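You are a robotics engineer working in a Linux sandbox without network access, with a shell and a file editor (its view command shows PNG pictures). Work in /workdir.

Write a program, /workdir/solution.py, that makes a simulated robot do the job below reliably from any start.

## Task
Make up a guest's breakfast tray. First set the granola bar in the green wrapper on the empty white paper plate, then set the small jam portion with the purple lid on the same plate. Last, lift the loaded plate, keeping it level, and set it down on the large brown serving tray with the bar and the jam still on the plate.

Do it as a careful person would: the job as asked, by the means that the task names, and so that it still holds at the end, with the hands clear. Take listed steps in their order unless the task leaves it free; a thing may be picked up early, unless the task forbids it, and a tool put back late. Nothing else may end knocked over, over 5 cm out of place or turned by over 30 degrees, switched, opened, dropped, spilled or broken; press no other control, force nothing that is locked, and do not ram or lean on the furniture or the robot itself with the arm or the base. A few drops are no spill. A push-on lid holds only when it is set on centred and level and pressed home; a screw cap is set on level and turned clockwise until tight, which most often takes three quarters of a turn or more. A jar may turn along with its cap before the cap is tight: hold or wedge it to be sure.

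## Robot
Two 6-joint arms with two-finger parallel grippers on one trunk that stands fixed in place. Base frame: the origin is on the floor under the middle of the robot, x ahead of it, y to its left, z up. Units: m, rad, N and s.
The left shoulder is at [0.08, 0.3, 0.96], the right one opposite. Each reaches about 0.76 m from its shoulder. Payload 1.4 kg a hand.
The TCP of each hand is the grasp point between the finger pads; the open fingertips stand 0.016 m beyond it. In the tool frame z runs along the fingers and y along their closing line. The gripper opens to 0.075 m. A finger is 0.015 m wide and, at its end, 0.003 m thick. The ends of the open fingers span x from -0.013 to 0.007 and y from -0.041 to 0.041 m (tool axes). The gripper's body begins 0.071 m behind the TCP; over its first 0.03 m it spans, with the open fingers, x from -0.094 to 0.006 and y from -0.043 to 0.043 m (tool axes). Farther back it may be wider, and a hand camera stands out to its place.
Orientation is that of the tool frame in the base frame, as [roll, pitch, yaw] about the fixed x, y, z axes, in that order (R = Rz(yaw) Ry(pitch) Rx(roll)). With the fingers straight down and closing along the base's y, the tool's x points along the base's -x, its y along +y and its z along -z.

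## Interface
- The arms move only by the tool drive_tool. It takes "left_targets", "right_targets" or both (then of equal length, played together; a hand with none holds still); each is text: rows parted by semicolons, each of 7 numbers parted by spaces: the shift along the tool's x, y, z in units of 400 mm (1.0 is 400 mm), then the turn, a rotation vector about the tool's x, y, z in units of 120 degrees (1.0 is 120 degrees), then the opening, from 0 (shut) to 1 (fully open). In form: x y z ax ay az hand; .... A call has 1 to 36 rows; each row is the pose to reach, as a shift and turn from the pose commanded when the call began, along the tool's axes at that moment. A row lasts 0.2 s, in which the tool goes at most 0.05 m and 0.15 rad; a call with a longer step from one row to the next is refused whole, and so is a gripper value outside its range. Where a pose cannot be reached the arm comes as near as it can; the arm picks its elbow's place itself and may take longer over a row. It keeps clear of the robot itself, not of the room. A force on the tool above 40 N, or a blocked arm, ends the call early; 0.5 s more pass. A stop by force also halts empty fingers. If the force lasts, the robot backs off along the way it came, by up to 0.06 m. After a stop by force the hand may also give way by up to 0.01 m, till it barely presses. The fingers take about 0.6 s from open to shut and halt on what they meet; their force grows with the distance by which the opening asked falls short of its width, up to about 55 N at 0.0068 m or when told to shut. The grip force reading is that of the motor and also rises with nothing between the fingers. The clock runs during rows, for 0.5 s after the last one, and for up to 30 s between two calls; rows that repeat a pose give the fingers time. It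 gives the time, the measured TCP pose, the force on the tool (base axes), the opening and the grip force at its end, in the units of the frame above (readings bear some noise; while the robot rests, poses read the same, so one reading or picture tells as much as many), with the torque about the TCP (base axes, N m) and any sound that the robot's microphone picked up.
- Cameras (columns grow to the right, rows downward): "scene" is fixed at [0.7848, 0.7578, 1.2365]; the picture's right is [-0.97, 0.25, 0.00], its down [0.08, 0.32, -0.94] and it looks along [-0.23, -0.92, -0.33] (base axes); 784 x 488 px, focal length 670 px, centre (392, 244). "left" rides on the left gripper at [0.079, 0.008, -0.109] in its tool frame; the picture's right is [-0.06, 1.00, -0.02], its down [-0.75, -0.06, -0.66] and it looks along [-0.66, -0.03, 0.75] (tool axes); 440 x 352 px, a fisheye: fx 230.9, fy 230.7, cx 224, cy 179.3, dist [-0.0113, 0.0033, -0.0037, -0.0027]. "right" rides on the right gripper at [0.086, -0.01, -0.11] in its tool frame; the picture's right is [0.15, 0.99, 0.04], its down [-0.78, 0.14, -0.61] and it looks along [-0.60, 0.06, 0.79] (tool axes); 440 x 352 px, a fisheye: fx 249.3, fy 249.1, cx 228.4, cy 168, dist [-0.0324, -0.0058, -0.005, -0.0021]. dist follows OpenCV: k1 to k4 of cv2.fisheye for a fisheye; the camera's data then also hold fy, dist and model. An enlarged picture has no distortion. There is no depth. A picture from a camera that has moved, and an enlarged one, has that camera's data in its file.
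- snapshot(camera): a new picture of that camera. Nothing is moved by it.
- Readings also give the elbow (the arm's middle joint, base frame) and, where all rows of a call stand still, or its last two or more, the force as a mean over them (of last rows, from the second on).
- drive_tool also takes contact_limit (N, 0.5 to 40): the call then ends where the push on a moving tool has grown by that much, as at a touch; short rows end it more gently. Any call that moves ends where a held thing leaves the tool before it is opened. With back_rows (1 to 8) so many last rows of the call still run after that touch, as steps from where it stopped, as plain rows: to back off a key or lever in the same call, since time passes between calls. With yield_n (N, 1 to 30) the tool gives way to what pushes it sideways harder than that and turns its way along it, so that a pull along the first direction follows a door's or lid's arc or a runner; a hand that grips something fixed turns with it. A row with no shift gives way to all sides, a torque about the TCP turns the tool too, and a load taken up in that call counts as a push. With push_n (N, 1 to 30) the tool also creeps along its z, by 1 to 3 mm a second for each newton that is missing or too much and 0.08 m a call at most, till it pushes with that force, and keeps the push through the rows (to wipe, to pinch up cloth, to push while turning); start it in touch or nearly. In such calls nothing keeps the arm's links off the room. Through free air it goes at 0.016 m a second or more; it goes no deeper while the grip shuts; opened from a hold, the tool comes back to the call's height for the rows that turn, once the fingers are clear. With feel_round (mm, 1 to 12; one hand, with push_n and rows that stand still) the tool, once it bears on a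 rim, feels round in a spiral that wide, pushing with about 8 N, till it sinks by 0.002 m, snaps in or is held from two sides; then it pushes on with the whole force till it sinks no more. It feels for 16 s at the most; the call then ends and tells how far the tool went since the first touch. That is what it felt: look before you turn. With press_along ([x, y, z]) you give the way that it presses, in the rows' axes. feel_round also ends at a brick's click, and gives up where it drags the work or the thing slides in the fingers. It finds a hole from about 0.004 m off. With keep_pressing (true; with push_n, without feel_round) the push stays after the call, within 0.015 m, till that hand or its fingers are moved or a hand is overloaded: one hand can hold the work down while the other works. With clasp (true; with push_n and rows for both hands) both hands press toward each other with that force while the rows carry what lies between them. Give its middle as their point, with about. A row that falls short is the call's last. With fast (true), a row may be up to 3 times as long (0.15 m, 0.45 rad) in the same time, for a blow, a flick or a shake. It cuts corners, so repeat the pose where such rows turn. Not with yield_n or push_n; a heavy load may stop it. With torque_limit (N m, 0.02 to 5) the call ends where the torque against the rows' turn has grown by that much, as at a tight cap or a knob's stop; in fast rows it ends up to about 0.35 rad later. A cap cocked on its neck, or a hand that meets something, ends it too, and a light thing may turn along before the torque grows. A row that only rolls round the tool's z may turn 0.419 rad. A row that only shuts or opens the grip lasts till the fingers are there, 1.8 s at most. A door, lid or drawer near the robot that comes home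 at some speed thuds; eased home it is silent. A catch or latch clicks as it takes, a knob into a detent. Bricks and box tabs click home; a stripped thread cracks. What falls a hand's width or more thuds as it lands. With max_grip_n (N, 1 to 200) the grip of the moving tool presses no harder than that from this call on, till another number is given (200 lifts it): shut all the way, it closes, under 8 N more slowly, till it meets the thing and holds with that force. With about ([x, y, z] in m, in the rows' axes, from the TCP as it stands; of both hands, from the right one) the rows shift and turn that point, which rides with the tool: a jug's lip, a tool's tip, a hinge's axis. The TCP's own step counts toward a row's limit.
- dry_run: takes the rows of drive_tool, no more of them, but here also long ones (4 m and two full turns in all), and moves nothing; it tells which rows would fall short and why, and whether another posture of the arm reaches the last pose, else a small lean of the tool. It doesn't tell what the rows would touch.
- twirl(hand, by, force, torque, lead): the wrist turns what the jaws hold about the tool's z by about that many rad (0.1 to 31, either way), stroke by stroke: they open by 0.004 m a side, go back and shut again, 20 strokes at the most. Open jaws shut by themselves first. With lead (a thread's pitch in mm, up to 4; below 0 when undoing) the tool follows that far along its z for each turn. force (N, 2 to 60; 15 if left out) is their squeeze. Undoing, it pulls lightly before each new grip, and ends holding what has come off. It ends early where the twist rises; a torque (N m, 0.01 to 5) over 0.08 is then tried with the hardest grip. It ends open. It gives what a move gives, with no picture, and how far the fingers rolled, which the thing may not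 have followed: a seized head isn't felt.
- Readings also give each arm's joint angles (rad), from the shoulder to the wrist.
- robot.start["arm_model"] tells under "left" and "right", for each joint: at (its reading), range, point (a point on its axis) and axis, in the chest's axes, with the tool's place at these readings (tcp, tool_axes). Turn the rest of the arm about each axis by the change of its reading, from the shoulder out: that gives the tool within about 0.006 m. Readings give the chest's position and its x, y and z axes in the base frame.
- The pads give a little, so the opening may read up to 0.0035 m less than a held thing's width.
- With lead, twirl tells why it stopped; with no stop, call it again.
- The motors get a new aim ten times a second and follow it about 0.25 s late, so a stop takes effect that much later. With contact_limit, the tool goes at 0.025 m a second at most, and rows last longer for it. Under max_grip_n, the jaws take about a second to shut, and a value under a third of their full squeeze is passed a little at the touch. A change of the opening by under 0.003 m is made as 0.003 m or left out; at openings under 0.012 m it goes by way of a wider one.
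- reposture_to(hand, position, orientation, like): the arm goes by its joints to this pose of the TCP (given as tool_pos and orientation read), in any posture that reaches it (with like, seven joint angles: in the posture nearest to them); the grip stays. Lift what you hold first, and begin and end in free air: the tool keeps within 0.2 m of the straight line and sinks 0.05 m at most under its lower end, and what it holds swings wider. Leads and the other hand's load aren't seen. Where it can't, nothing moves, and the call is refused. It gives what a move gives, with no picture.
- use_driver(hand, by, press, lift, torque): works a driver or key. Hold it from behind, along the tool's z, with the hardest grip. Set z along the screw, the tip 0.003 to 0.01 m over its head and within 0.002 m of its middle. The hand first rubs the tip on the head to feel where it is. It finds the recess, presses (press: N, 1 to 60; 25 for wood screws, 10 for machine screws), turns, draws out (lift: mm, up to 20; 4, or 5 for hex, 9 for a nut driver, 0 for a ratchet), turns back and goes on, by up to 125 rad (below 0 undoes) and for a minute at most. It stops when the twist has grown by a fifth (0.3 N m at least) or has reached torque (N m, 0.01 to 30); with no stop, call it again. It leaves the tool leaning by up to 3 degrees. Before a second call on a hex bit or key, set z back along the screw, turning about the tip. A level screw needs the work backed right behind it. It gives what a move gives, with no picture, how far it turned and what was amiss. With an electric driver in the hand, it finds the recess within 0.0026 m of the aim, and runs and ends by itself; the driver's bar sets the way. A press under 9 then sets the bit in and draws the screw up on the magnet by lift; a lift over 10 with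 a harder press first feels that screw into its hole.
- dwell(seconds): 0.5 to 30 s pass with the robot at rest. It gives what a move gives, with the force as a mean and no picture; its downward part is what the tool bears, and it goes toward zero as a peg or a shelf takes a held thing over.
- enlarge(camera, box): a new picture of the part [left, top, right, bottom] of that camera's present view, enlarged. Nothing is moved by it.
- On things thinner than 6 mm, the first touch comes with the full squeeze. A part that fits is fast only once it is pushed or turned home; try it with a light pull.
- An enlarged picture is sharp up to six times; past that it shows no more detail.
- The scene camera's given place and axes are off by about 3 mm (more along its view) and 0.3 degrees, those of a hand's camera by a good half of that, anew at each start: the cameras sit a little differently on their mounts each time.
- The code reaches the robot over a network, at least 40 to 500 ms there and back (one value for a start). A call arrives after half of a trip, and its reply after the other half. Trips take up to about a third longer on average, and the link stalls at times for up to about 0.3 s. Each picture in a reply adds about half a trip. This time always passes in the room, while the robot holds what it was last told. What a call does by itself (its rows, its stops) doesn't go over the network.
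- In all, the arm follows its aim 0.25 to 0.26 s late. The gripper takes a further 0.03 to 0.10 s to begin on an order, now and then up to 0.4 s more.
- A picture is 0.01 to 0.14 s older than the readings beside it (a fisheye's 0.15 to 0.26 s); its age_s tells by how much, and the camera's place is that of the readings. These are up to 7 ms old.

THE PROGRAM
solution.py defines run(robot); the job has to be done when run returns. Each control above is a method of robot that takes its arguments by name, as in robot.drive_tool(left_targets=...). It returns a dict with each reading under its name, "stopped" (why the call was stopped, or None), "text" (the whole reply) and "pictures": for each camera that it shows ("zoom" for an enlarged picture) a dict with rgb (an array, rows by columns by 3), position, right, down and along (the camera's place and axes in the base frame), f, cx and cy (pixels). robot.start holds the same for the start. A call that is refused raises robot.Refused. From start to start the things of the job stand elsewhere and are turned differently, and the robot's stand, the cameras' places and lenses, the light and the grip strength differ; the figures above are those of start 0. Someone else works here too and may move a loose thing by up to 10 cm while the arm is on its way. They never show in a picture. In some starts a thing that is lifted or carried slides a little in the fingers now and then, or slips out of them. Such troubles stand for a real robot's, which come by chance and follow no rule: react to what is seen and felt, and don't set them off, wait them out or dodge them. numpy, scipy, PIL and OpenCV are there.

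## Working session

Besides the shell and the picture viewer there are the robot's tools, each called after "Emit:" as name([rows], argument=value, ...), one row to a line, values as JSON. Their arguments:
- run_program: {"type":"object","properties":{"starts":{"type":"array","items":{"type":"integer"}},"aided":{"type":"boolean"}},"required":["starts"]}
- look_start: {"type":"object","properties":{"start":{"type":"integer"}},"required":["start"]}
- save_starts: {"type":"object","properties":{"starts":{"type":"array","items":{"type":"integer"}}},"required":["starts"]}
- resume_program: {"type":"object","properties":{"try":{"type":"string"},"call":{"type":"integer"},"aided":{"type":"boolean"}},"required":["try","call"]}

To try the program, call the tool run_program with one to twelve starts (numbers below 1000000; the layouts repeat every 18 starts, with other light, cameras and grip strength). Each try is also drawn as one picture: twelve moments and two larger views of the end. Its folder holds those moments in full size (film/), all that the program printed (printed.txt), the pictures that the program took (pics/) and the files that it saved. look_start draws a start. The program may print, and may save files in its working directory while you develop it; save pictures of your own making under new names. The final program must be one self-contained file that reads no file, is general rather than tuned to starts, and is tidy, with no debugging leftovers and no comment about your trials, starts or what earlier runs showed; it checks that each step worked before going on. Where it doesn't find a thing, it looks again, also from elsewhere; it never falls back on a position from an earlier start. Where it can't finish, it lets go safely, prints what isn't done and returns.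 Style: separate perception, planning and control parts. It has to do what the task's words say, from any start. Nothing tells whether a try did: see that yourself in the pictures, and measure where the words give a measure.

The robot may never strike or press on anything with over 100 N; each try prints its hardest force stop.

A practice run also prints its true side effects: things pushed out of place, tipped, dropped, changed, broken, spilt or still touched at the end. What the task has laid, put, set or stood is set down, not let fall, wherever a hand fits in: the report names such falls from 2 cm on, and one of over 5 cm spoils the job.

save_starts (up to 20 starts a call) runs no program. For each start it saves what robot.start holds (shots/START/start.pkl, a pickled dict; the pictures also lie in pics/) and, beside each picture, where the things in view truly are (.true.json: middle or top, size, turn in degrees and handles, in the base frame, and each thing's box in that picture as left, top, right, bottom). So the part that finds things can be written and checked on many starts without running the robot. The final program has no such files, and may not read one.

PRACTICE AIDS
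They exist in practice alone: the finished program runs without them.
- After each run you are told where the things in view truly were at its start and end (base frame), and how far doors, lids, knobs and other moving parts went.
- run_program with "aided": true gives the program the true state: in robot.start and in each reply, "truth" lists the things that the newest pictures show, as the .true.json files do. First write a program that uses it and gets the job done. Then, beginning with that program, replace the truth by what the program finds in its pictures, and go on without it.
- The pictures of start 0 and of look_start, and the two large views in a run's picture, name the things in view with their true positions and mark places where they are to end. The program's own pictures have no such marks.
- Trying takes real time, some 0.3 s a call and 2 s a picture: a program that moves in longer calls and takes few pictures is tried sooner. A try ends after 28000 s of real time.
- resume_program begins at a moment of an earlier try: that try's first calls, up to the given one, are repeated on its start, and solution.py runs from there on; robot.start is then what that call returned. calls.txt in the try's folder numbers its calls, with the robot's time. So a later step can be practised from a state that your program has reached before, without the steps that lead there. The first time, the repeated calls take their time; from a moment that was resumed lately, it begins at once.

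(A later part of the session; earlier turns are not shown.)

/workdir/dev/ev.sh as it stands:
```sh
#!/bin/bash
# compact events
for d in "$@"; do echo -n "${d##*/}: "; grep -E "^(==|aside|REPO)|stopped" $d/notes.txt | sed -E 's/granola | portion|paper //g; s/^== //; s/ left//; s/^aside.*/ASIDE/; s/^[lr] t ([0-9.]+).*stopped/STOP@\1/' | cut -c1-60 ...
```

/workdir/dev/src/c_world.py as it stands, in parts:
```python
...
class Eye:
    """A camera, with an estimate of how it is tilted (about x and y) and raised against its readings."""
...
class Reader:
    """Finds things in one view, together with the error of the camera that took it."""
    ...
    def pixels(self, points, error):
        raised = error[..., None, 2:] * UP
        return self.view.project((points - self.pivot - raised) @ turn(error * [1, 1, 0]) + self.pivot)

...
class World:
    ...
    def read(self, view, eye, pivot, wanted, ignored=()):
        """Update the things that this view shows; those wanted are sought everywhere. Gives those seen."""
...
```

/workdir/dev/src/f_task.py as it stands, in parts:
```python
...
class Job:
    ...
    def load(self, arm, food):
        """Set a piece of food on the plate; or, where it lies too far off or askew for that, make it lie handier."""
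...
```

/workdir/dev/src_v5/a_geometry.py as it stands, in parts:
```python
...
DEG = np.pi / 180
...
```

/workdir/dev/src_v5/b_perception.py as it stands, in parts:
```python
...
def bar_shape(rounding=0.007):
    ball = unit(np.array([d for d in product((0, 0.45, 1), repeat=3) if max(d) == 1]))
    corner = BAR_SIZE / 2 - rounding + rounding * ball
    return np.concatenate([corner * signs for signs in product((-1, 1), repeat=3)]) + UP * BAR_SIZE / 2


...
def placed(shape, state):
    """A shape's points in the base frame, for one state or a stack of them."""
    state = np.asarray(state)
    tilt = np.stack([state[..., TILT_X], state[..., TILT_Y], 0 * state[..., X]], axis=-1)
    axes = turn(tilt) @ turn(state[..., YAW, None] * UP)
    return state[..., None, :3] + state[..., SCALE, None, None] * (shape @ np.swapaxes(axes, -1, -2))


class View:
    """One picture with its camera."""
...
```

Emit:
run_program(starts=[38,40,137,140,216,130,28,128,43,149,150,151], aided=true)

```text
start 38: the program ran to its end; ended at 217 s after 135 calls; force stops 0; side effects: none; picture: runs/081_start38/film.png
truly, at the start (base frame, m): granola bar middle [0.642, 0.194, 0.868], turned 125.0 degrees; paper plate middle [0.635, -0.051, 0.869], turned 11.0 degrees; jam portion middle [0.672, 0.099, 0.867], turned -32.0 degrees; serving tray middle [0.739, -0.441, 0.869], turned -92.0 degrees
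truly, at the end (base frame, m): granola bar middle [0.715, -0.447, 0.882], turned 77.0 degrees; paper plate middle [0.739, -0.453, 0.877], turned -52.0 degrees; jam portion middle [0.78, -0.444, 0.881], turned -143.0 degrees; serving tray middle [0.739, -0.441, 0.869], turned -92.0 degrees
truly, parts that move: crockery cupboard door turns from 0 (shut) to 100 (open) degrees: 0 at the start, 0 to 0 on the way, 0 at the end; upper cutlery drawer slides from 0 (shut) to 420 (open) mm: 0 at the start, 0 to 0 on the way, 0 at the end
Done: the plate stands on the tray with the granola bar and the jam on it.

start 40: the program ran to its end; ended at 201 s after 141 calls; force stops 0; side effects: none; picture: runs/081_start40/film.png
truly, at the start (base frame, m): granola bar middle [0.668, 0.303, 0.878], turned -13.0 degrees; paper plate middle [0.589, 0.036, 0.878], turned -13.0 degrees; jam portion middle [0.661, 0.185, 0.877], turned -47.0 degrees; serving tray middle [0.734, -0.331, 0.879], turned 79.0 degrees; upper cutlery drawer middle [0.713, -0.497, 0.66], slid to 0.0 (shut 0.0, open 0.42); crockery cupboard door middle [0.558, 0.23, 0.486], turned to 0.0 degrees (shut 0.0, open 100.0); plastic cup middle [0.834, 0.386, 0.913], turned 88.0 degrees
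truly, at the end (base frame, m): granola bar middle [0.73, -0.327, 0.891], turned -32.0 degrees; paper plate middle [0.742, -0.32, 0.886], turned -31.0 degrees; jam portion middle [0.744, -0.284, 0.89], turned -94.0 degrees; serving tray middle [0.734, -0.331, 0.879], turned 79.0 degrees; plastic cup middle [0.834, 0.386, 0.913], turned 88.0 degrees
truly, parts that move: upper cutlery drawer slides from 0 (shut) to 420 (open) mm: 0 at the start, 0 to 0 on the way, 0 at the end; crockery cupboard door turns from 0 (shut) to 100 (open) degrees: 0 at the start, 0 to 0 on the way, 0 at the end
Done: the plate stands on the tray with the granola bar and the jam on it.

start 137: the program ran to its end; ended at 168 s after 123 calls; force stops 0; side effects: none; picture: runs/081_start137/film.png
truly, at the start (base frame, m): granola bar middle [0.653, 0.269, 0.883], turned 35.0 degrees; paper plate middle [0.597, -0.031, 0.883], turned 172.0 degrees; jam portion middle [0.581, 0.127, 0.881], turned -84.0 degrees; serving tray middle [0.699, -0.378, 0.884], turned -79.0 degrees; upper cutlery drawer middle [0.698, -0.538, 0.665], slid to 0.0 (shut 0.0, open 0.42); crockery cupboard door middle [0.562, 0.192, 0.49], turned to 0.0 degrees (shut 0.0, open 100.0)
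truly, at the end (base frame, m): granola bar middle [0.697, -0.381, 0.896], turned -61.0 degrees; paper plate middle [0.718, -0.38, 0.891], turned 125.0 degrees; jam portion middle [0.745, -0.362, 0.895], turned -172.0 degrees; serving tray middle [0.699, -0.378, 0.884], turned -79.0 degrees; plastic cup middle [0.892, 0.356, 0.92], turned 71.0 degrees
truly, parts that move: upper cutlery drawer slides from 0 (shut) to 420 (open) mm: 0 at the start, 0 to 0 on the way, 0 at the end; crockery cupboard door turns from 0 (shut) to 100 (open) degrees: 0 at the start, 0 to 0 on the way, 0 at the end
Done: the plate stands on the tray with the granola bar and the jam on it.

start 140: the program ran to its end; ended at 178 s after 128 calls; force stops 0; side effects: none; picture: runs/081_start140/film.png
truly, at the start (base frame, m): granola bar middle [0.6, 0.286, 0.876], turned -178.0 degrees; paper plate middle [0.583, -0.004, 0.876], turned -106.0 degrees; jam portion middle [0.568, 0.206, 0.874], turned -121.0 degrees; serving tray middle [0.725, -0.353, 0.877], turned -104.0 degrees; upper cutlery drawer middle [0.671, -0.489, 0.658], slid to 0.0 (shut 0.0, open 0.42); crockery cupboard door middle [0.545, 0.243, 0.483], turned to 0.0 degrees (shut 0.0, open 100.0)
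truly, at the end (base frame, m): granola bar middle [0.71, -0.36, 0.889], turned 137.0 degrees; paper plate middle [0.728, -0.347, 0.884], turned -125.0 degrees; jam portion middle [0.74, -0.311, 0.888], turned -145.0 degrees; serving tray middle [0.725, -0.353, 0.877], turned -104.0 degrees; plastic cup middle [0.833, 0.486, 0.915], turned 37.0 degrees
truly, parts that move: upper cutlery drawer slides from 0 (shut) to 420 (open) mm: 0 at the start, 0 to 0 on the way, 0 at the end; crockery cupboard door turns from 0 (shut) to 100 (open) degrees: 0 at the start, 0 to 0 on the way, 0 at the end
Done: the plate stands on the tray with the granola bar and the jam on it.

start 216: the program ran to its end; ended at 211 s after 122 calls; force stops 0; side effects: none; picture: runs/081_start216/film.png
truly, at the start (base frame, m): granola bar middle [0.638, 0.21, 0.872], turned -77.0 degrees; paper plate middle [0.537, 0.028, 0.873], turned -17.0 degrees; jam portion middle [0.503, 0.225, 0.871], turned -74.0 degrees; serving tray middle [0.705, -0.324, 0.873], turned -102.0 degrees; plastic cup middle [0.748, 0.445, 0.911], turned 29.0 degrees; upper cutlery drawer middle [0.679, -0.481, 0.654], slid to 0.0 (shut 0.0, open 0.42); crockery cupboard door middle [0.487, 0.238, 0.48], turned to 0.0 degrees (shut 0.0, open 100.0)
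truly, at the end (base frame, m): granola bar middle [0.686, -0.342, 0.886], turned -54.0 degrees; paper plate middle [0.7, -0.319, 0.881], turned -39.0 degrees; jam portion middle [0.736, -0.31, 0.884], turned -165.0 degrees; serving tray middle [0.705, -0.324, 0.873], turned -102.0 degrees; plastic cup middle [0.748, 0.445, 0.911], turned 29.0 degrees
truly, parts that move: upper cutlery drawer slides from 0 (shut) to 420 (open) mm: 0 at the start, 0 to 0 on the way, 0 at the end; crockery cupboard door turns from 0 (shut) to 100 (open) degrees: 0 at the start, 0 to 0 on the way, 0 at the end
Done: the plate stands on the tray with the granola bar and the jam on it.

start 130: the program ran to its end; ended at 198 s after 134 calls; force stops 0; side effects: none; picture: runs/081_start130/film.png
truly, at the start (base frame, m): granola bar middle [0.668, 0.303, 0.878], turned -13.0 degrees; paper plate middle [0.589, 0.036, 0.878], turned -13.0 degrees; jam portion middle [0.661, 0.185, 0.877], turned -47.0 degrees; serving tray middle [0.734, -0.331, 0.879], turned 79.0 degrees; upper cutlery drawer middle [0.713, -0.497, 0.66], slid to 0.0 (shut 0.0, open 0.42); crockery cupboard door middle [0.558, 0.23, 0.486], turned to 0.0 degrees (shut 0.0, open 100.0); plastic cup middle [0.834, 0.386, 0.913], turned 88.0 degrees
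truly, at the end (base frame, m): granola bar middle [0.715, -0.334, 0.891], turned -45.0 degrees; paper plate middle [0.734, -0.318, 0.886], turned -32.0 degrees; jam portion middle [0.746, -0.29, 0.89], turned -94.0 degrees; serving tray middle [0.734, -0.331, 0.879], turned 79.0 degrees; plastic cup middle [0.834, 0.386, 0.913], turned 88.0 degrees
truly, parts that move: upper cutlery drawer slides from 0 (shut) to 420 (open) mm: 0 at the start, 0 to 0 on the way, 0 at the end; crockery cupboard door turns from 0 (shut) to 100 (open) degrees: 0 at the start, 0 to 0 on the way, 0 at the end
Done: the plate stands on the tray with the granola bar and the jam on it.

start 28: the program ran to its end; ended at 217 s after 162 calls; force stops 0; side effects: none; picture: runs/081_start28/film.png
truly, at the start (base frame, m): granola bar middle [0.523, 0.32, 0.869], turned 95.0 degrees; paper plate middle [0.532, 0.009, 0.87], turned 1.0 degrees; jam portion middle [0.524, 0.189, 0.868], turned -114.0 degrees; serving tray middle [0.692, -0.327, 0.87], turned 78.0 degrees; upper cutlery drawer middle [0.671, -0.501, 0.652], slid to 0.0 (shut 0.0, open 0.42)
truly, at the end (base frame, m): granola bar middle [0.716, -0.303, 0.883], turned 137.0 degrees; paper plate middle [0.69, -0.326, 0.878], turned -28.0 degrees; jam portion middle [0.667, -0.341, 0.882], turned -119.0 degrees; serving tray middle [0.692, -0.327, 0.87], turned 78.0 degrees; plastic cup middle [0.762, 0.443, 0.906], turned 40.0 degrees
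truly, parts that move: upper cutlery drawer slides from 0 (shut) to 420 (open) mm: 0 at the start, 0 to 0 on the way, 0 at the end; crockery cupboard door turns from 0 (shut) to 100 (open) degrees: 0 at the start, 0 to 0 on the way, 0 at the end
Done: the plate stands on the tray with the granola bar and the jam on it.

start 128: the program ran to its end; ended at 163 s after 126 calls; force stops 0; side effects: none; picture: runs/081_start128/film.png
truly, at the start (base frame, m): granola bar middle [0.642, 0.194, 0.868], turned 125.0 degrees; paper plate middle [0.635, -0.051, 0.869], turned 11.0 degrees; jam portion middle [0.672, 0.099, 0.867], turned -32.0 degrees; serving tray middle [0.739, -0.441, 0.869], turned -92.0 degrees
truly, at the end (base frame, m): granola bar middle [0.722, -0.436, 0.882], turned 85.0 degrees; paper plate middle [0.735, -0.449, 0.877], turned -49.0 degrees; jam portion middle [0.78, -0.437, 0.881], turned -117.0 degrees; serving tray middle [0.739, -0.441, 0.869], turned -92.0 degrees
truly, parts that move: crockery cupboard door turns from 0 (shut) to 100 (open) degrees: 0 at the start, 0 to 0 on the way, 0 at the end; upper cutlery drawer slides from 0 (shut) to 420 (open) mm: 0 at the start, 0 to 0 on the way, 0 at the end
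Done: the plate stands on the tray with the granola bar and the jam on it.

start 43: the program ran to its end; ended at 165 s after 127 calls; force stops 0; side effects: none; picture: runs/081_start43/film.png
truly, at the start (base frame, m): granola bar middle [0.59, 0.297, 0.867], turned 114.0 degrees; paper plate middle [0.625, 0.01, 0.868], turned 100.0 degrees; jam portion middle [0.633, 0.18, 0.866], turned -114.0 degrees; serving tray middle [0.73, -0.358, 0.868], turned 90.0 degrees; upper cutlery drawer middle [0.72, -0.507, 0.649], slid to 0.0 (shut 0.0, open 0.42)
truly, at the end (base frame, m): granola bar middle [0.708, -0.365, 0.881], turned 93.0 degrees; paper plate middle [0.732, -0.364, 0.876], turned 43.0 degrees; jam portion middle [0.768, -0.352, 0.88], turned 161.0 degrees; serving tray middle [0.729, -0.358, 0.868], turned 90.0 degrees; plastic cup middle [0.819, 0.412, 0.904], turned 28.0 degrees
truly, parts that move: upper cutlery drawer slides from 0 (shut) to 420 (open) mm: 0 at the start, 0 to 0 on the way, 0 at the end; crockery cupboard door turns from 0 (shut) to 100 (open) degrees: 14.7 at the start, 14.7 to 14.7 on the way, 14.7 at the end
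Done: the plate stands on the tray with the granola bar and the jam on it.

start 149: the program ran to its end; ended at 190 s after 150 calls; force stops 0; side effects: none; picture: runs/081_start149/film.png
truly, at the start (base frame, m): granola bar middle [0.661, 0.325, 0.866], turned 39.0 degrees; paper plate middle [0.596, -0.014, 0.866], turned -13.0 degrees; jam portion middle [0.75, 0.144, 0.865], turned 117.0 degrees; serving tray middle [0.635, -0.419, 0.867], turned 12.0 degrees
truly, at the end (base frame, m): granola bar middle [0.652, -0.405, 0.879], turned -49.0 degrees; paper plate middle [0.628, -0.421, 0.874], turned -35.0 degrees; jam portion middle [0.616, -0.44, 0.879], turned 66.0 degrees; serving tray middle [0.636, -0.42, 0.867], turned 12.0 degrees; plastic cup middle [0.882, 0.336, 0.902], turned 52.0 degrees
truly, parts that move: crockery cupboard door turns from 0 (shut) to 100 (open) degrees: 16.6 at the start, 16.6 to 16.6 on the way, 16.6 at the end; upper cutlery drawer slides from 0 (shut) to 420 (open) mm: 0 at the start, 0 to 0 on the way, 0 at the end
Done: the plate stands on the tray with the granola bar and the jam on it.

start 150: the program ran to its end; ended at 154 s after 127 calls; force stops 0; side effects: none; picture: runs/081_start150/film.png
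truly, at the start (base frame, m): granola bar middle [0.543, 0.289, 0.869], turned 173.0 degrees; paper plate middle [0.553, 0.086, 0.87], turned -5.0 degrees; jam portion middle [0.664, 0.33, 0.868], turned -116.0 degrees; serving tray middle [0.68, -0.353, 0.87], turned 14.0 degrees; upper cutlery drawer middle [0.713, -0.412, 0.651], slid to 0.0 (shut 0.0, open 0.42)
truly, at the end (base frame, m): granola bar middle [0.713, -0.324, 0.883], turned 136.0 degrees; paper plate middle [0.687, -0.348, 0.878], turned -27.0 degrees; jam portion middle [0.677, -0.367, 0.882], turned -120.0 degrees; serving tray middle [0.68, -0.353, 0.87], turned 14.0 degrees
truly, parts that move: upper cutlery drawer slides from 0 (shut) to 420 (open) mm: 0 at the start, 0 to 0 on the way, 0 at the end; crockery cupboard door turns from 0 (shut) to 100 (open) degrees: 0 at the start, 0 to 0 on the way, 0 at the end
Done: the plate stands on the tray with the granola bar and the jam on it.

start 151: the program ran to its end; ended at 187 s after 141 calls; force stops 0; side effects: none; picture: runs/081_start151/film.png
truly, at the start (base frame, m): granola bar middle [0.59, 0.297, 0.867], turned 114.0 degrees; paper plate middle [0.625, 0.01, 0.868], turned 100.0 degrees; jam portion middle [0.633, 0.18, 0.866], turned -114.0 degrees; serving tray middle [0.73, -0.358, 0.868], turned 90.0 degrees
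truly, at the end (base frame, m): granola bar middle [0.759, -0.353, 0.881], turned 94.0 degrees; paper plate middle [0.73, -0.358, 0.876], turned 45.0 degrees; jam portion middle [0.704, -0.353, 0.88], turned -166.0 degrees; serving tray middle [0.729, -0.358, 0.868], turned 90.0 degrees; plastic cup middle [0.819, 0.412, 0.904], turned 28.0 degrees
truly, parts that move: crockery cupboard door turns from 0 (shut) to 100 (open) degrees: 14.7 at the start, 14.7 to 14.7 on the way, 14.7 at the end; upper cutlery drawer slides from 0 (shut) to 420 (open) mm: 0 at the start, 0 to 0 on the way, 0 at the end
Done: the plate stands on the tray with the granola bar and the jam on it.
```

```bash
cd /workdir/dev && python3 pl.py ../runs/081_* ; ./ev.sh ../runs/081_*; grep -H "follow misfit" ../runs/081_*/notes.txt | sed 's/.*081_//; s/.notes.txt:follow//' | awk '{printf "%s m%s o%s; ", $1,$3,$5}'; echo; grep "LOOK 1 scene" ../runs/081_start216/notes.txt | cut -c1-300
```

```text
081_start128 shut:t1 h1 w3.3f9 HOP5 | 0.0:t2 h28 w3.3f10 | 0.1:t2 h33 w3.3f10 | 0.2:t2 h41 w3.3f10 | 0.4:t2 h43 w3.3f10 | 0.5:t2 h43 w3.3f10 | 0.7:t2 h43 w3.3f10 | 0.8:t2 h44 w3.3f10 | 1.0:t2 h43 w3.3f10 | LOOK(0.53/0.60) | over:t2 h43 w3.3f10 | landed:t1 h9 w3.3f9 | out:t0 h8 w22.2f0 

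081_start130 shut:t0 h1 w3.2f8 | 0.0:t2 h27 w3.2f8 | 0.1:t2 h30 w3.2f8 | 0.2:t2 h31 w3.2f8 | 0.3:t2 h33 w3.2f8 | 0.5:t1 h35 w3.2f8 | 0.6:t1 h34 w3.2f8 | 0.7:t0 h45 w3.2f9 | 0.8:t0 h45 w3.2f8 | 1.0:t1 h46 w3.2f9 | LOOK(0.63/0.72) | over:t1 h46 w3.2f9 | landed:t4 h14 w3.2f8 | out:t0 h8 w21.3f0 

081_start137 shut:t2 h3 w2.0f8 HOP9 | 0.0:t3 h28 w2.0f8 | 0.1:t3 h33 w2.0f8 | 0.3:t3 h47 w2.0f8 | 0.5:t2 h45 w2.0f8 | 0.6:t2 h42 w2.0f8 | 0.8:t2 h41 w2.0f8 | 1.0:t1 h41 w2.0f8 | LOOK(0.53/0.57) | over:t1 h41 w2.0f8 | landed:t3 h12 w2.0f8 | out:t0 h8 w20.0f0 

081_start140 shut:t2 h2 w2.9f10 HOP4 | 0.0:t3 h30 w2.9f10 | 0.1:t3 h31 w2.9f10 | 0.2:t2 h32 w2.9f10 | 0.4:t2 h32 w2.9f10 | 0.5:t2 h33 w2.9f10 | 0.7:t1 h42 w2.9f9 | 0.8:t0 h41 w2.9f11 | 1.0:t0 h42 w2.9f10 | LOOK(0.58/0.63) | over:t0 h42 w2.9f10 | landed:t3 h11 w2.9f10 | out:t0 h8 w21.0f0 

081_start149 shut:t2 h3 w2.8f8 HOP11 | 0.0:t3 h29 w2.8f8 | 0.1:t4 h33 w2.8f9 | 0.2:t3 h37 w2.8f9 | 0.3:t4 h36 w2.8f9 | 0.5:t4 h36 w2.8f9 | 0.6:t4 h39 w2.8f8 | 0.7:t5 h38 w2.4f8 | LOOK(0.63/0.70) | 0.0:t3 h37 w2.4f7 | 0.5:t2 h43 w2.4f8 | 1.0:t2 h48 w2.4f7 | LOOK(0.62/0.70) | over:t2 h48 w2.4f7 | landed:t3 h13 w2.4f7 | out:t0 h8 w20.6f0 

081_start150 shut:t2 h2 w2.0f9 HOP8 | 0.0:t3 h28 w2.0f10 | 0.1:t3 h35 w2.0f10 | 0.2:t2 h33 w2.0f10 | 0.3:t2 h33 w2.0f10 | 0.4:t2 h35 w2.0f10 | 0.5:t2 h32 w2.0f10 | 0.6:t2 h35 w2.0f10 | 0.7:t2 h36 w2.0f9 | 0.8:t2 h33 w2.0f10 | 1.0:t2 h36 w2.0f9 | LOOK(0.49/0.52) | over:t2 h36 w2.0f9 | landed:t2 h10 w2.2f10 | out:t0 h8 w21.3f0 

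081_start151 shut:t1 h3 w3.5f8 | 0.0:t1 h32 w3.5f7 | 0.1:t2 h31 w3.5f7 | 0.2:t1 h41 w3.5f8 | 0.4:t1 h49 w3.5f7 | 0.5:t0 h47 w3.5f7 | 0.7:t1 h47 w3.5f7 | 0.8:t1 h48 w3.5f7 | 1.0:t2 h47 w3.7f7 | LOOK(0.48/0.52) | 0.0:t2 h39 w3.7f7 | 1.0:t2 h38 w3.7f7 | LOOK(0.49/0.52) | over:t2 h38 w3.7f8 | landed:t0 h8 w3.7f8 | out:t0 h8 w22.7f0 

081_start216 shut:t3 h3 w2.2f7 HOP8 | 0.0:t2 h30 w2.2f8 | 0.1:t3 h34 w2.2f8 | 0.2:t3 h34 w2.2f8 | 0.4:t3 h33 w2.2f8 | 0.5:t4 h33 w2.2f8 | 0.7:t4 h42 w2.2f8 | 0.8:t4 h39 w2.2f8 | 1.0:t5 h40 w2.2f8 | LOOK(0.52/0.55) | over:t5 h40 w2.2f8 | landed:t4 h13 w2.2f8 | out:t0 h8 w21.1f0 

081_start28 shut:t3 h4 w2.4f8 HOP8 | 0.0:t4 h28 w2.4f9 | 0.1:t4 h31 w2.4f9 | 0.2:t5 h28 w2.1f8 | LOOK(0.26/0.55) | 0.0:t2 h28 w2.1f8 | 0.2:t4 h23 w2.1f7 | 0.4:t3 h30 w2.1f7 | 0.6:t3 h30 w2.1f8 | 0.8:t3 h29 w2.4f8 | LOOK(0.28/0.48) | 0.0:t2 h29 w2.4f7 | 1.0:t2 h33 w2.4f8 | LOOK(0.39/0.47) | over:t2 h33 w2.4f8 | landed:t3 h12 w2.1f7 | out:t0 h8 w21.0f0 

081_start38 shut:t2 h2 w2.6f10 HOP16 | 0.0:t3 h27 w2.6f9 | 0.1:t2 h35 w2.6f9 | 0.2:t2 h43 w2.6f10 | 0.4:t2 h41 w2.6f9 | 0.5:t4 h38 w2.6f8 | 0.7:t4 h37 w2.6f8 | 0.8:t4 h38 w2.6f8 | 1.0:t5 h37 w2.6f8 | LOOK(0.69/0.73) | over:t5 h36 w2.6f8 | landed:t2 h10 w2.3f7 | out:t0 h8 w20.5f0 

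081_start40 shut:t2 h4 w2.7f8 HOP12 | 0.0:t4 h28 w2.7f8 | 0.1:t4 h34 w2.7f8 | 0.2:t3 h33 w2.7f8 | 0.3:t5 h32 w2.3f6 | LOOK(0.58/0.68) | 0.0:t1 h34 w2.3f6 | 0.2:t0 h36 w2.3f7 | 0.4:t1 h39 w2.3f7 | 0.6:t1 h44 w2.3f7 | 0.8:t2 h45 w2.3f6 | 1.0:t2 h46 w2.3f6 | LOOK(0.57/0.67) | over:t2 h46 w2.3f6 | landed:t5 h14 w2.3f7 | out:t0 h8 w20.3f0 

081_start43 shut:t1 h1 w2.9f9 HOP5 | 0.0:t1 h28 w2.9f9 | 0.1:t1 h33 w2.9f9 | 0.2:t1 h40 w2.9f9 | 0.4:t2 h46 w2.9f9 | 0.5:t2 h45 w2.9f10 | 0.7:t2 h46 w2.9f9 | 0.8:t2 h45 w2.9f9 | 1.0:t3 h44 w2.9f9 | LOOK(0.49/0.53) | over:t3 h44 w2.9f9 | landed:t3 h11 w2.6f6 | out:t0 h8 w21.4f0 

081_start128: bar;put bar;jam;put jam;plate right;put plate;
081_start130: bar;put bar;jam;put jam;plate right;put plate;
081_start137: bar;put bar;jam;put jam;plate right;put plate;
081_start140: bar;put bar;jam;put jam;plate right;put plate;
081_start149: bar;put bar;jam;ASIDE;jam;put jam;plate right;put plate;
081_start150: bar;put bar;jam;put jam;plate right;put plate;
081_start151: bar;put bar;jam;put jam;plate right;put plate;
081_start216: bar;put bar;jam;put jam;plate right;put plate;
081_start28: bar;put bar;jam;put jam;STOP@90.3 in row 9 (left hand): the held thing the tool; the;jam;put jam;plate right;put plate;
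081_start38: bar;put bar;jam;put jam;plate right;put plate;
081_start40: bar;put bar;jam;put jam;plate right;put plate;
081_start43: bar;put bar;jam;put jam;plate right;put plate;
start128 m1.241 o0.4956; start130 m0.5401 o0.3644; start137 m1.883 o0.7481; start140 m1.05 o0.4048; start149 m3.475 o1.077; start149 m1.795 o0.8043; start150 m2.061 o0.7297; start151 m0.8581 o0.4686; start151 m0.4883 o0.4031; start216 m1.499 o0.4853; start28 m2.893 o0.622; start28 m0.7367 o0.3678; start28 m0.5429 o0.4211; start38 m0.9617 o0.4716; start40 m3.441 o0.5066; start40 m0.782 o0.2084; start43 m0.9201 o0.376; 
LOOK 1 scene err [ 0.0265 -0.1194 -8.2475] +- [0.156  0.2094 3.5096] | tray [ 0.684 -0.343  0.86  77.857  1.003  0.     0.   ] | granola bar [  0.624   0.189   0.86  100.148   0.995   0.      0.   ] | jam portion [ 0.492  0.2    0.86  38.908  0.957  0.     0.   ]
```

```bash
cd /workdir/dev && for s in 38 40 149 150; do grep -E "^TRUTH [0-9]+(set|in|shut)|^WATCH part 0.00" ../runs/081_start$s/notes.txt | cut -c1-230; echo; done; sed -n '/^TRUTH [0-9]*in/,/^TRUTH [0-9]*shut/p' ../runs/081_start38/notes.txt | cut -c1-200
```

```text
TRUTH 03set | bar [0.618, -0.07, 0.874] y139 t0 | plat [0.635, -0.051, 0.869] y11 t0 | port [0.672, 0.099, 0.867] y-32 t0 | tray [0.739, -0.441, 0.869] y-92 t0
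TRUTH 06set | bar [0.619, -0.071, 0.874] y138 t0 | plat [0.636, -0.052, 0.869] y10 t0 | port [0.635, 0.0, 0.875] y-66 t7 | tray [0.739, -0.441, 0.869] y-92 t0
TRUTH 07in | bar [0.619, -0.071, 0.874] y138 t0 | plat [0.636, -0.052, 0.869] y10 t0 | port [0.635, -0.001, 0.873] y-66 t0 | tray [0.739, -0.441, 0.869] y-92 t0
TRUTH 08shut | bar [0.622, -0.072, 0.876] y137 t2 | plat [0.638, -0.054, 0.871] y9 t2 | port [0.651, -0.013, 0.876] y-82 t2 | tray [0.739, -0.441, 0.869] y-92 t0
WATCH part 0.00 | bar [0.618, -0.075, 0.902] y137 t3 | plat [0.634, -0.057, 0.896] y9 t3 | port [0.646, -0.016, 0.901] y-82 t3 | tray [0.739, -0.441, 0.869] y-92 t0

TRUTH 03set | bar [0.579, 0.013, 0.883] y-27 t0 | plat [0.589, 0.035, 0.878] y-13 t0 | port [0.661, 0.185, 0.877] y-47 t0 | tray [0.734, -0.331, 0.879] y79 t0
TRUTH 06set | bar [0.579, 0.013, 0.883] y-27 t0 | plat [0.589, 0.035, 0.878] y-13 t0 | port [0.58, 0.066, 0.883] y-76 t1 | tray [0.734, -0.331, 0.879] y79 t0
TRUTH 07in | bar [0.579, 0.013, 0.883] y-27 t0 | plat [0.589, 0.035, 0.878] y-13 t0 | port [0.58, 0.066, 0.882] y-76 t0 | tray [0.734, -0.331, 0.879] y79 t0
TRUTH 08shut | bar [0.582, 0.028, 0.887] y-12 t2 | plat [0.591, 0.038, 0.882] y-11 t2 | port [0.582, 0.074, 0.884] y-74 t2 | tray [0.734, -0.331, 0.879] y79 t0
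WATCH part 0.00 | bar [0.579, 0.026, 0.912] y-11 t4 | plat [0.587, 0.036, 0.906] y-10 t4 | port [0.578, 0.071, 0.908] y-73 t4 | tray [0.734, -0.331, 0.879] y79 t0
WATCH part 0.00 | bar [0.63, -0.102, 0.917] y-16 t1 | plat [0.639, -0.093, 0.912] y-16 t1 | port [0.634, -0.057, 0.915] y-79 t1 | tray [0.734, -0.331, 0.879] y79 t0

TRUTH 03set | bar [0.612, 0.008, 0.871] y-30 t0 | plat [0.596, -0.014, 0.866] y-13 t0 | port [0.75, 0.144, 0.865] y117 t0 | tray [0.635, -0.419, 0.867] y12 t0
TRUTH 08set | bar [0.612, 0.008, 0.871] y-30 t0 | plat [0.596, -0.014, 0.866] y-13 t0 | port [0.588, -0.047, 0.872] y76 t1 | tray [0.635, -0.419, 0.867] y12 t0
TRUTH 09in | bar [0.612, 0.008, 0.871] y-30 t0 | plat [0.596, -0.014, 0.866] y-13 t0 | port [0.588, -0.047, 0.871] y76 t0 | tray [0.635, -0.419, 0.867] y12 t0
TRUTH 10shut | bar [0.616, 0.015, 0.873] y-25 t2 | plat [0.6, -0.01, 0.869] y-11 t2 | port [0.597, -0.032, 0.874] y90 t2 | tray [0.635, -0.419, 0.867] y12 t0
WATCH part 0.00 | bar [0.612, 0.012, 0.899] y-25 t3 | plat [0.596, -0.012, 0.895] y-11 t3 | port [0.593, -0.035, 0.901] y91 t3 | tray [0.635, -0.419, 0.867] y12 t0
WATCH part 0.00 | bar [0.639, -0.293, 0.907] y-42 t3 | plat [0.616, -0.312, 0.903] y-28 t3 | port [0.607, -0.333, 0.909] y74 t3 | tray [0.635, -0.419, 0.867] y12 t0

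TRUTH 03set | bar [0.568, 0.114, 0.875] y154 t0 | plat [0.553, 0.086, 0.87] y-5 t0 | port [0.664, 0.33, 0.868] y-116 t0 | tray [0.68, -0.353, 0.87] y14 t0
TRUTH 06set | bar [0.568, 0.114, 0.875] y154 t0 | plat [0.553, 0.086, 0.87] y-5 t0 | port [0.551, 0.058, 0.874] y-109 t0 | tray [0.68, -0.353, 0.87] y14 t0
TRUTH 07in | bar [0.568, 0.114, 0.875] y154 t0 | plat [0.553, 0.086, 0.87] y-5 t0 | port [0.551, 0.057, 0.874] y-108 t0 | tray [0.68, -0.353, 0.87] y14 t0
TRUTH 08shut | bar [0.57, 0.122, 0.876] y160 t2 | plat [0.555, 0.089, 0.872] y-3 t2 | port [0.554, 0.068, 0.877] y-96 t2 | tray [0.68, -0.353, 0.87] y14 t0
WATCH part 0.00 | bar [0.567, 0.12, 0.902] y161 t3 | plat [0.553, 0.087, 0.898] y-2 t3 | port [0.553, 0.067, 0.904] y-96 t3 | tray [0.68, -0.353, 0.87] y14 t0

TRUTH 07in | bar [0.619, -0.071, 0.874] y138 t0 | plat [0.636, -0.052, 0.869] y10 t0 | port [0.635, -0.001, 0.873] y-66 t0 | tray [0.739, -0.441, 0.869] y-92 t0
r t 161.9 true [ 0.5394 -0.0811  0.8823] lag [-2.7  0.4  1.4] F [-3.8 -1.6  2.2] elb 2.056 2.05 w 0.0191 0.1
r t 163.9 true [ 0.5394 -0.0811  0.8823] lag [-2.7  0.4  1.3] F [-3.3 -2.3  1.1] elb 2.056 2.05 w 0.0119 0
r t 165 true [ 0.5394 -0.0811  0.8823] lag [-2.7  0.4  1.2] F [-2.9 -1.1  1.3] elb 2.056 2.05 w 0.0079 0.4
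r t 166.8 true [ 0.5394 -0.081   0.8823] lag [-2.7  0.5  1.2] F [-2.7 -1.3 -0.1] elb 2.056 2.05 w 0.0036 0.9
r t 168.7 true [ 0.5395 -0.0808  0.8825] lag [-2.6  0.7  1.4] F [-3.3 -1.7  1. ] elb 2.056 2.05 w 0.0026 9.8
TRUTH 08shut | bar [0.622, -0.072, 0.876] y137 t2 | plat [0.638, -0.054, 0.871] y9 t2 | port [0.651, -0.013, 0.876] y-82 t2 | tray [0.739, -0.441, 0.869] y-92 t0
```

```bash
cd /workdir/dev && ./ev.sh ../runs/080_start128; grep -E "^(LOOK|==|place|pick|touched|rim|miss)" ../runs/080_start128/notes.txt | cut -c1-330 | tail -32; ls ../runs/080_start128 | head -60; cat mont.py | head -20
```

```text
080_start128: bar;put bar;jam;put jam;plate right;
== put granola bar
place granola bar cost 3.323 d [-0.     0.024] swing/tip [8. 3.] slack/over/near/lens [0.008 0.005 0.056 0.012]
LOOK 4 left err [ 2.2847 -2.4715  6.2587] +- [0.2758 0.4237 0.7936] | plate [ 0.634 -0.044  0.866  0.     1.001  0.     0.   ] | jam portion [ 0.668  0.108  0.866 55.125  0.972  0.     0.   ]
place granola bar cost 1.483 d [0.012 0.024] swing/tip [8. 3.] slack/over/near/lens [0.018 0.001 0.061 0.012]
touched [ 2.3582 -0.8329 -5.6068]
LOOK 5 left err [ 1.8426 -3.6044 10.7873] +- [0.491  0.509  3.0533] | plate [ 0.637 -0.027  0.866  0.     1.     0.     0.   ] | granola bar [  0.641   0.004   0.871 157.17    0.992   1.177   2.473] | jam portion [ 0.673  0.123  0.866 59.437  0.972  0.     0.   ]
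== jam portion left
pick jam portion cost 3.076 skew/lean/side [ 0. 48.  0.] off 0 need 46 slack 0.02498 gaps [0.007 0.009 0.014] open 0.06307 True
LOOK 6 left err [ 1.7128 -3.8318 16.9665] +- [0.2874 0.3181 1.2019] | plate [ 0.646 -0.047  0.866  0.     0.998  0.     0.   ] | granola bar [  0.651  -0.018   0.871 156.532   0.996   0.963   0.789] | jam portion [ 0.68   0.102  0.866 60.59   0.983  0.     0.   ]
pick jam portion cost 3.65 skew/lean/side [ 0. 48.  0.] off -0.003637 need 46 slack 0.01876 gaps [0.007 0.008 0.014] open 0.06365 True
touched [ 0.5408 -1.276   2.1599]
== put jam portion
place jam portion cost 6.395 d [-0.036 -0.018] swing/tip [24.  3.] slack/over/near/lens [0.008 0.008 0.007 0.012]
LOOK 7 left err [ 0.2924 -2.0235  5.7619] +- [0.4047 0.3527 1.1885] | plate [ 0.637 -0.036  0.866  0.     1.001  0.     0.   ]
place jam portion cost 4.394 d [-0.024 -0.024] swing/tip [24.  3.] slack/over/near/lens [0.009 0.006 0.008 0.012]
touched [ 4.3396 -3.7869 13.8868]
place jam portion cost 1.305 d [-0.012  0.036] swing/tip [-24.   0.] slack/over/near/lens [0.018 0.001 0.011 0.02 ]
LOOK 8 left err [ 0.0637 -3.1109  7.3698] +- [0.5344 0.4127 1.3069] | plate [ 0.638 -0.037  0.866  0.     1.     0.     0.   ]
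place jam portion cost 1.553 d [-0.012  0.036] swing/tip [-24.   0.] slack/over/near/lens [0.012 0.001 0.011 0.02 ]
touched [ 4.5958 -6.4395 14.7499]
place jam portion cost 6.905 d [-0.036 -0.024] swing/tip [24.  3.] slack/over/near/lens [0.013 0.013 0.009 0.012]
LOOK 9 left err [-0.2157 -2.0495  5.0037] +- [0.4231 0.3973 1.4039] | plate [ 0.636 -0.035  0.866  0.     1.     0.     0.   ]
place jam portion cost 6.622 d [-0.03  -0.024] swing/tip [24.  3.] slack/over/near/lens [0.014 0.009 0.007 0.012]
touched [ 4.0477 -2.0448 12.0286]
LOOK 10 left err [ 0.2866 -3.8233  5.5914] +- [0.56   0.4879 3.1332] | plate [ 0.636 -0.028  0.866  0.     1.     0.     0.   ] | granola bar [  0.64   -0.008   0.872 168.336   0.995   0.576   1.149] | jam portion [  0.608  -0.047   0.872 167.896   0.982   1.95   -0.221]
LOOK 11 right err [-1.4343 -0.6803 14.539 ] +- [0.2411 0.3143 2.206 ] | plate [ 0.641 -0.054  0.866  0.     1.     0.     0.   ] | tray [  0.736  -0.445   0.866 -91.473   0.998   0.      0.   ] | jam portion [ 0.608 -0.062  0.873 63.82   0.998  2.502 -1.539]
== plate right
rim 0.1681 yaw/roll [ 12.9995 -90.    ] [0.1051 0.1628 0.0183]
LOOK 12 right err [-1.0721 -0.6945 13.0692] +- [0.4072 0.4017 2.3711] | plate [ 0.643 -0.048  0.866  0.     1.     0.     0.   ]
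rim 0.201 yaw/roll [ 13.3954 -90.    ] [0.1043 0.1671 0.0182]
LOOK 13 right err [-1.1245 -0.8941 12.7008] +- [0.324  0.3793 2.0997] | plate [ 0.645 -0.05   0.866  0.     1.     0.     0.   ]
rim 0.1875 yaw/roll [ 13.1379 -90.    ] [0.1046 0.1649 0.0183]
calls.txt
film
film.png
log.pkl
look01.jpg
look01.pkl
look02.jpg
look02.pkl
look03.jpg
look03.pkl
look04.jpg
look04.pkl
look05.jpg
look05.pkl
look06.jpg
look06.pkl
look07.jpg
look07.pkl
look08.jpg
look08.pkl
look09.jpg
look09.pkl
look10.jpg
look10.pkl
look11.jpg
look11.pkl
look12.jpg
look12.pkl
look13.jpg
look13.pkl
notes.txt
pics
printed.txt
solution.py
import sys,cv2,numpy as np
def mont(files,out,cols=3,scale=1.0):
    ims=[cv2.imread(f) if isinstance(f,str) else f for f in files]
    ims=[cv2.resize(i,None,fx=scale,fy=scale,interpolation=cv2.INTER_AREA) for i in ims]
    h=max(i.shape[0] for i in ims);w=max(i.shape[1] for i in ims)
    rows=(len(ims)+cols-1)//cols
    M=np.zeros((rows*h,cols*w,3),np.uint8)
    for k,i in enumerate(ims):
        r,c=divmod(k,cols);M[r*h:r*h+i.shape[0],c*w:c*w+i.shape[1]]=i
    cv2.imwrite(out,M)
if __name__=='__main__':
    mont(sys.argv[4:],sys.argv[1],int(sys.argv[2]),float(sys.argv[3]))
```

```bash
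cd /workdir/dev && python3 mont.py m1.png 3 1.3 ../runs/080_start128/look{06,07,08,09,10,12}.jpg
```

```text
(no output)
```

View /workdir/dev/m1.png

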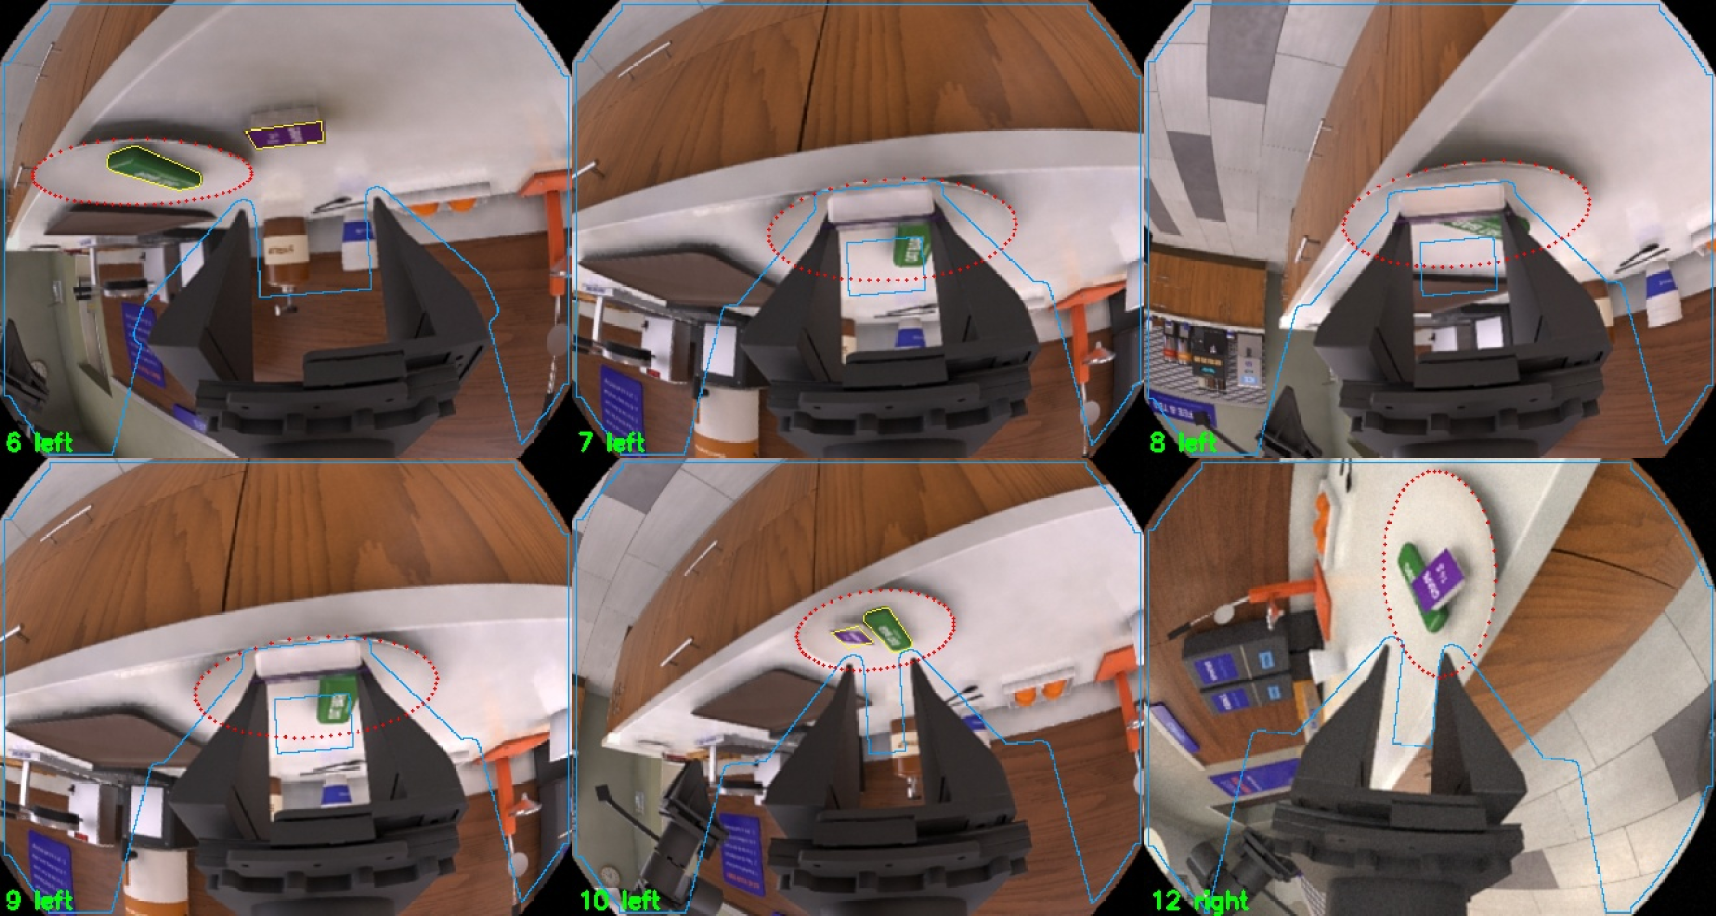

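```bash
cd /workdir/dev && sed -n '/^LOOK 6 /,/^LOOK 8 /p' ../runs/080_start128/notes.txt | cut -c1-220
```

```text
LOOK 6 left err [ 1.7128 -3.8318 16.9665] +- [0.2874 0.3181 1.2019] | plate [ 0.646 -0.047  0.866  0.     0.998  0.     0.   ] | granola bar [  0.651  -0.018   0.871 156.532   0.996   0.963   0.789] | jam portion [ 0.68 
pick jam portion cost 3.65 skew/lean/side [ 0. 48.  0.] off -0.003637 need 46 slack 0.01876 gaps [0.007 0.008 0.014] open 0.06365 True
l t 61.3 true [0.6712 0.108  0.9117] lag [-0.2  1.5  5.6] F [-11.3   4.2  -1.8] elb 0.726 0.69 w 0.0629 0
l t 62.1 true [0.6717 0.1073 0.9072] lag [0.2 2.1 5.8] F [-14.3   5.   -1. ] elb 0.696 0.66 w 0.0629 0.1
still there? [  7.6351 167.2366]
l t 63.6 true [0.6724 0.1064 0.896 ] lag [ 1.1  1.6 10.9] F [ 1.9 -1.2  2.1] elb 0.719 0.72 w 0.0629 0.1
l t 64.4 true [0.6708 0.1059 0.8873] lag [-0.   1.1  6.2] F [3.4 0.5 1.6] elb 0.749 0.75 w 0.0629 0.1
l t 65.2 true [0.6716 0.1055 0.8859] lag [0.5 0.4 8.8] F [2.2 0.2 2.1] elb 0.754 0.76 w 0.0629 0.1
l t 66 true [0.6718 0.1054 0.8847] lag [ 0.8 -0.2 11.6] F [0.5 1.  5.3] elb 0.761 0.77 w 0.0625 0.1
l t 66.9 true [0.6719 0.1052 0.8843] lag [ 0.9 -0.4 15.2] F [ 7.  -0.9  7. ] elb 0.764 0.78 w 0.0625 0
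touched [ 0.5408 -1.276   2.1599]
l t 67.7 true [0.6719 0.1052 0.8851] lag [ 0.9 -0.4 11. ] F [ 3.  -0.8  3.2] elb 0.763 0.77 w 0.0625 0
l t 68.5 true [0.672  0.1057 0.8853] lag [1.  0.1 7.8] F [-2.4  1.5  2.1] elb 0.763 0.76 w 0.0625 0.1
l t 71.2 true [0.673  0.106  0.8832] lag [2.  0.4 7.9] F [-5.6  1.6  1.1] elb 0.756 0.76 w 0.0448 6.4
l t 73.3 true [0.6714 0.1088 0.9281] lag [0.  2.3 1.2] F [-11.1   3.1  -2.2] elb 0.565 0.56 w 0.0448 6.1
== put jam portion
place jam portion cost 6.395 d [-0.036 -0.018] swing/tip [24.  3.] slack/over/near/lens [0.008 0.008 0.007 0.012]
l t 76.4 true [ 0.5111 -0.0248  0.9325] lag [ 0.9  0.1 -2.3] F [ 2.2 -0.9  0.2] elb 0.511 0.52 w 0.0448 6
plate shown 0.6667 traced 0.298 merit 0.0647 [ 0.6367 -0.036 ]
plate shown 0.6833 traced 0.2454 merit 0.006237 [ 0.6391 -0.0369]
plate shown 0.5167 traced 0.3554 merit -0.1646 [ 0.6486 -0.6638]
plate accept? 3.989e-06 alone 8.159
LOOK 7 left err [ 0.2924 -2.0235  5.7619] +- [0.4047 0.3527 1.1885] | plate [ 0.637 -0.036  0.866  0.     1.001  0.     0.   ]
place jam portion cost 4.394 d [-0.024 -0.024] swing/tip [24.  3.] slack/over/near/lens [0.009 0.006 0.008 0.012]
l t 81.1 true [ 0.5961 -0.0533  0.9326] lag [-0.3  1.2  5.2] F [-0.4  0.7 -0.1] elb 0.508 0.53 w 0.0448 5.5
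l t 82.3 true [ 0.6005 -0.0567  0.9142] lag [-0.7  1.5  6.8] F [-4.2  3.9 -0.2] elb 0.503 0.53 w 0.0448 4.7
l t 83.1 true [ 0.6055 -0.0602  0.9058] lag [ 3.1 -0.2  4.2] F [10.7 -8.   2.6] elb 0.511 0.52 w 0.0448 5.1
l t 84 true [ 0.6047 -0.0605  0.9054] lag [ 5.7 -2.   2.4] F [ 8.3 -4.8  1.3] elb 0.518 0.53 w 0.0448 5.9
l t 85 true [ 0.6059 -0.0623  0.9026] lag [ 8.3 -4.6 12.2] F [ 8.1 -6.1  3.6] elb 0.614 0.63 w 0.0448 4.8
l t 85.8 true [ 0.6063 -0.0626  0.9013] lag [ 8.7 -4.9 14.9] F [ 7.8 -5.8  3.5] elb 0.641 0.65 w 0.0448 4.6
touched [ 4.3396 -3.7869 13.8868]
l t 86.8 true [ 0.6036 -0.0596  0.9033] lag [ 6.  -1.9 11.9] F [ 2.8 -1.2  0.4] elb 0.621 0.63 w 0.0448 5.2
l t 88.5 true [ 0.6003 -0.0566  0.9161] lag [ -1.3   1.5 -11.6] F [-7.1  8.  -2.3] elb 0.555 0.52 w 0.0448 5.3
place jam portion cost 1.305 d [-0.012  0.036] swing/tip [-24.   0.] slack/over/near/lens [0.018 0.001 0.011 0.02 ]
l t 92.8 true [0.5592 0.057  0.9286] lag [ 0.2 -1.9 -6.3] F [ 3.  -3.1  0.9] elb 0.546 0.52 w 0.0448 4.8
plate shown 0.7167 traced 0.3601 merit 0.1092 [ 0.6383 -0.0371]
plate shown 0.7167 traced 0.3386 merit 0.08776 [ 0.6382 -0.037 ]
plate shown 0.7167 traced 0.3604 merit 0.1096 [ 0.6383 -0.0371]
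plate accept? 1.252e-06 alone 1.747
LOOK 8 left err [ 0.0637 -3.1109  7.3698] +- [0.5344 0.4127 1.3069] | plate [ 0.638 -0.037  0.866  0.     1.     0.     0.   ]
```

```bash
cd /workdir/dev && cat > t21.py <<'EOF'
import sys, pickle, glob, numpy as np
src = "".join(open(f).read() for f in sorted(glob.glob('src/[a-f]_*.py')))
exec("\n".join(l for l in src.split("\n") if not l.endswith('#DBG')))
ims=[]
for n in (5,6,7,8,9,10):
    e=pickle.load(open(f'../runs/080_start128/look{n:02d}.pkl','rb'))
    v=View(e['pic']); eye=Eye('l',[1,1,1]); eye.error=e['error']; r=Reader(v,eye,e['pivot'],.866)
    im=cv2.resize(e['pic']['rgb'][...,::-1].copy(),None,fx=3,fy=3,interpolation=cv2.INTER_CUBIC)
    P=e['after']['plate']
    for rel,yaw,c in (((.005,.029),156.5,(0,255,255)),((.003,.019),167,(0,0,255))):
        st=np.array([P[0]+rel[0],P[1]+rel[1],P[2]+.006,yaw*DEG,1,0,0])
        px=r.pixels(placed(bar_shape(),st),eye.error)*3+1
        cv2.polylines(im,[cv2.convexHull(np.rint(px).astype(np.int32))],True,c,1)
    m=np.clip(px.mean(0).astype(int),[250,180],[1070,870])
    ims.append(im[m[1]-180:m[1]+180,m[0]-250:m[0]+250])
cv2.imwrite('m1.png',np.vstack([np.hstack(ims[:3]),np.hstack(ims[3:])]))
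EOF
python3 t21.py
```

```text
(no output)
```

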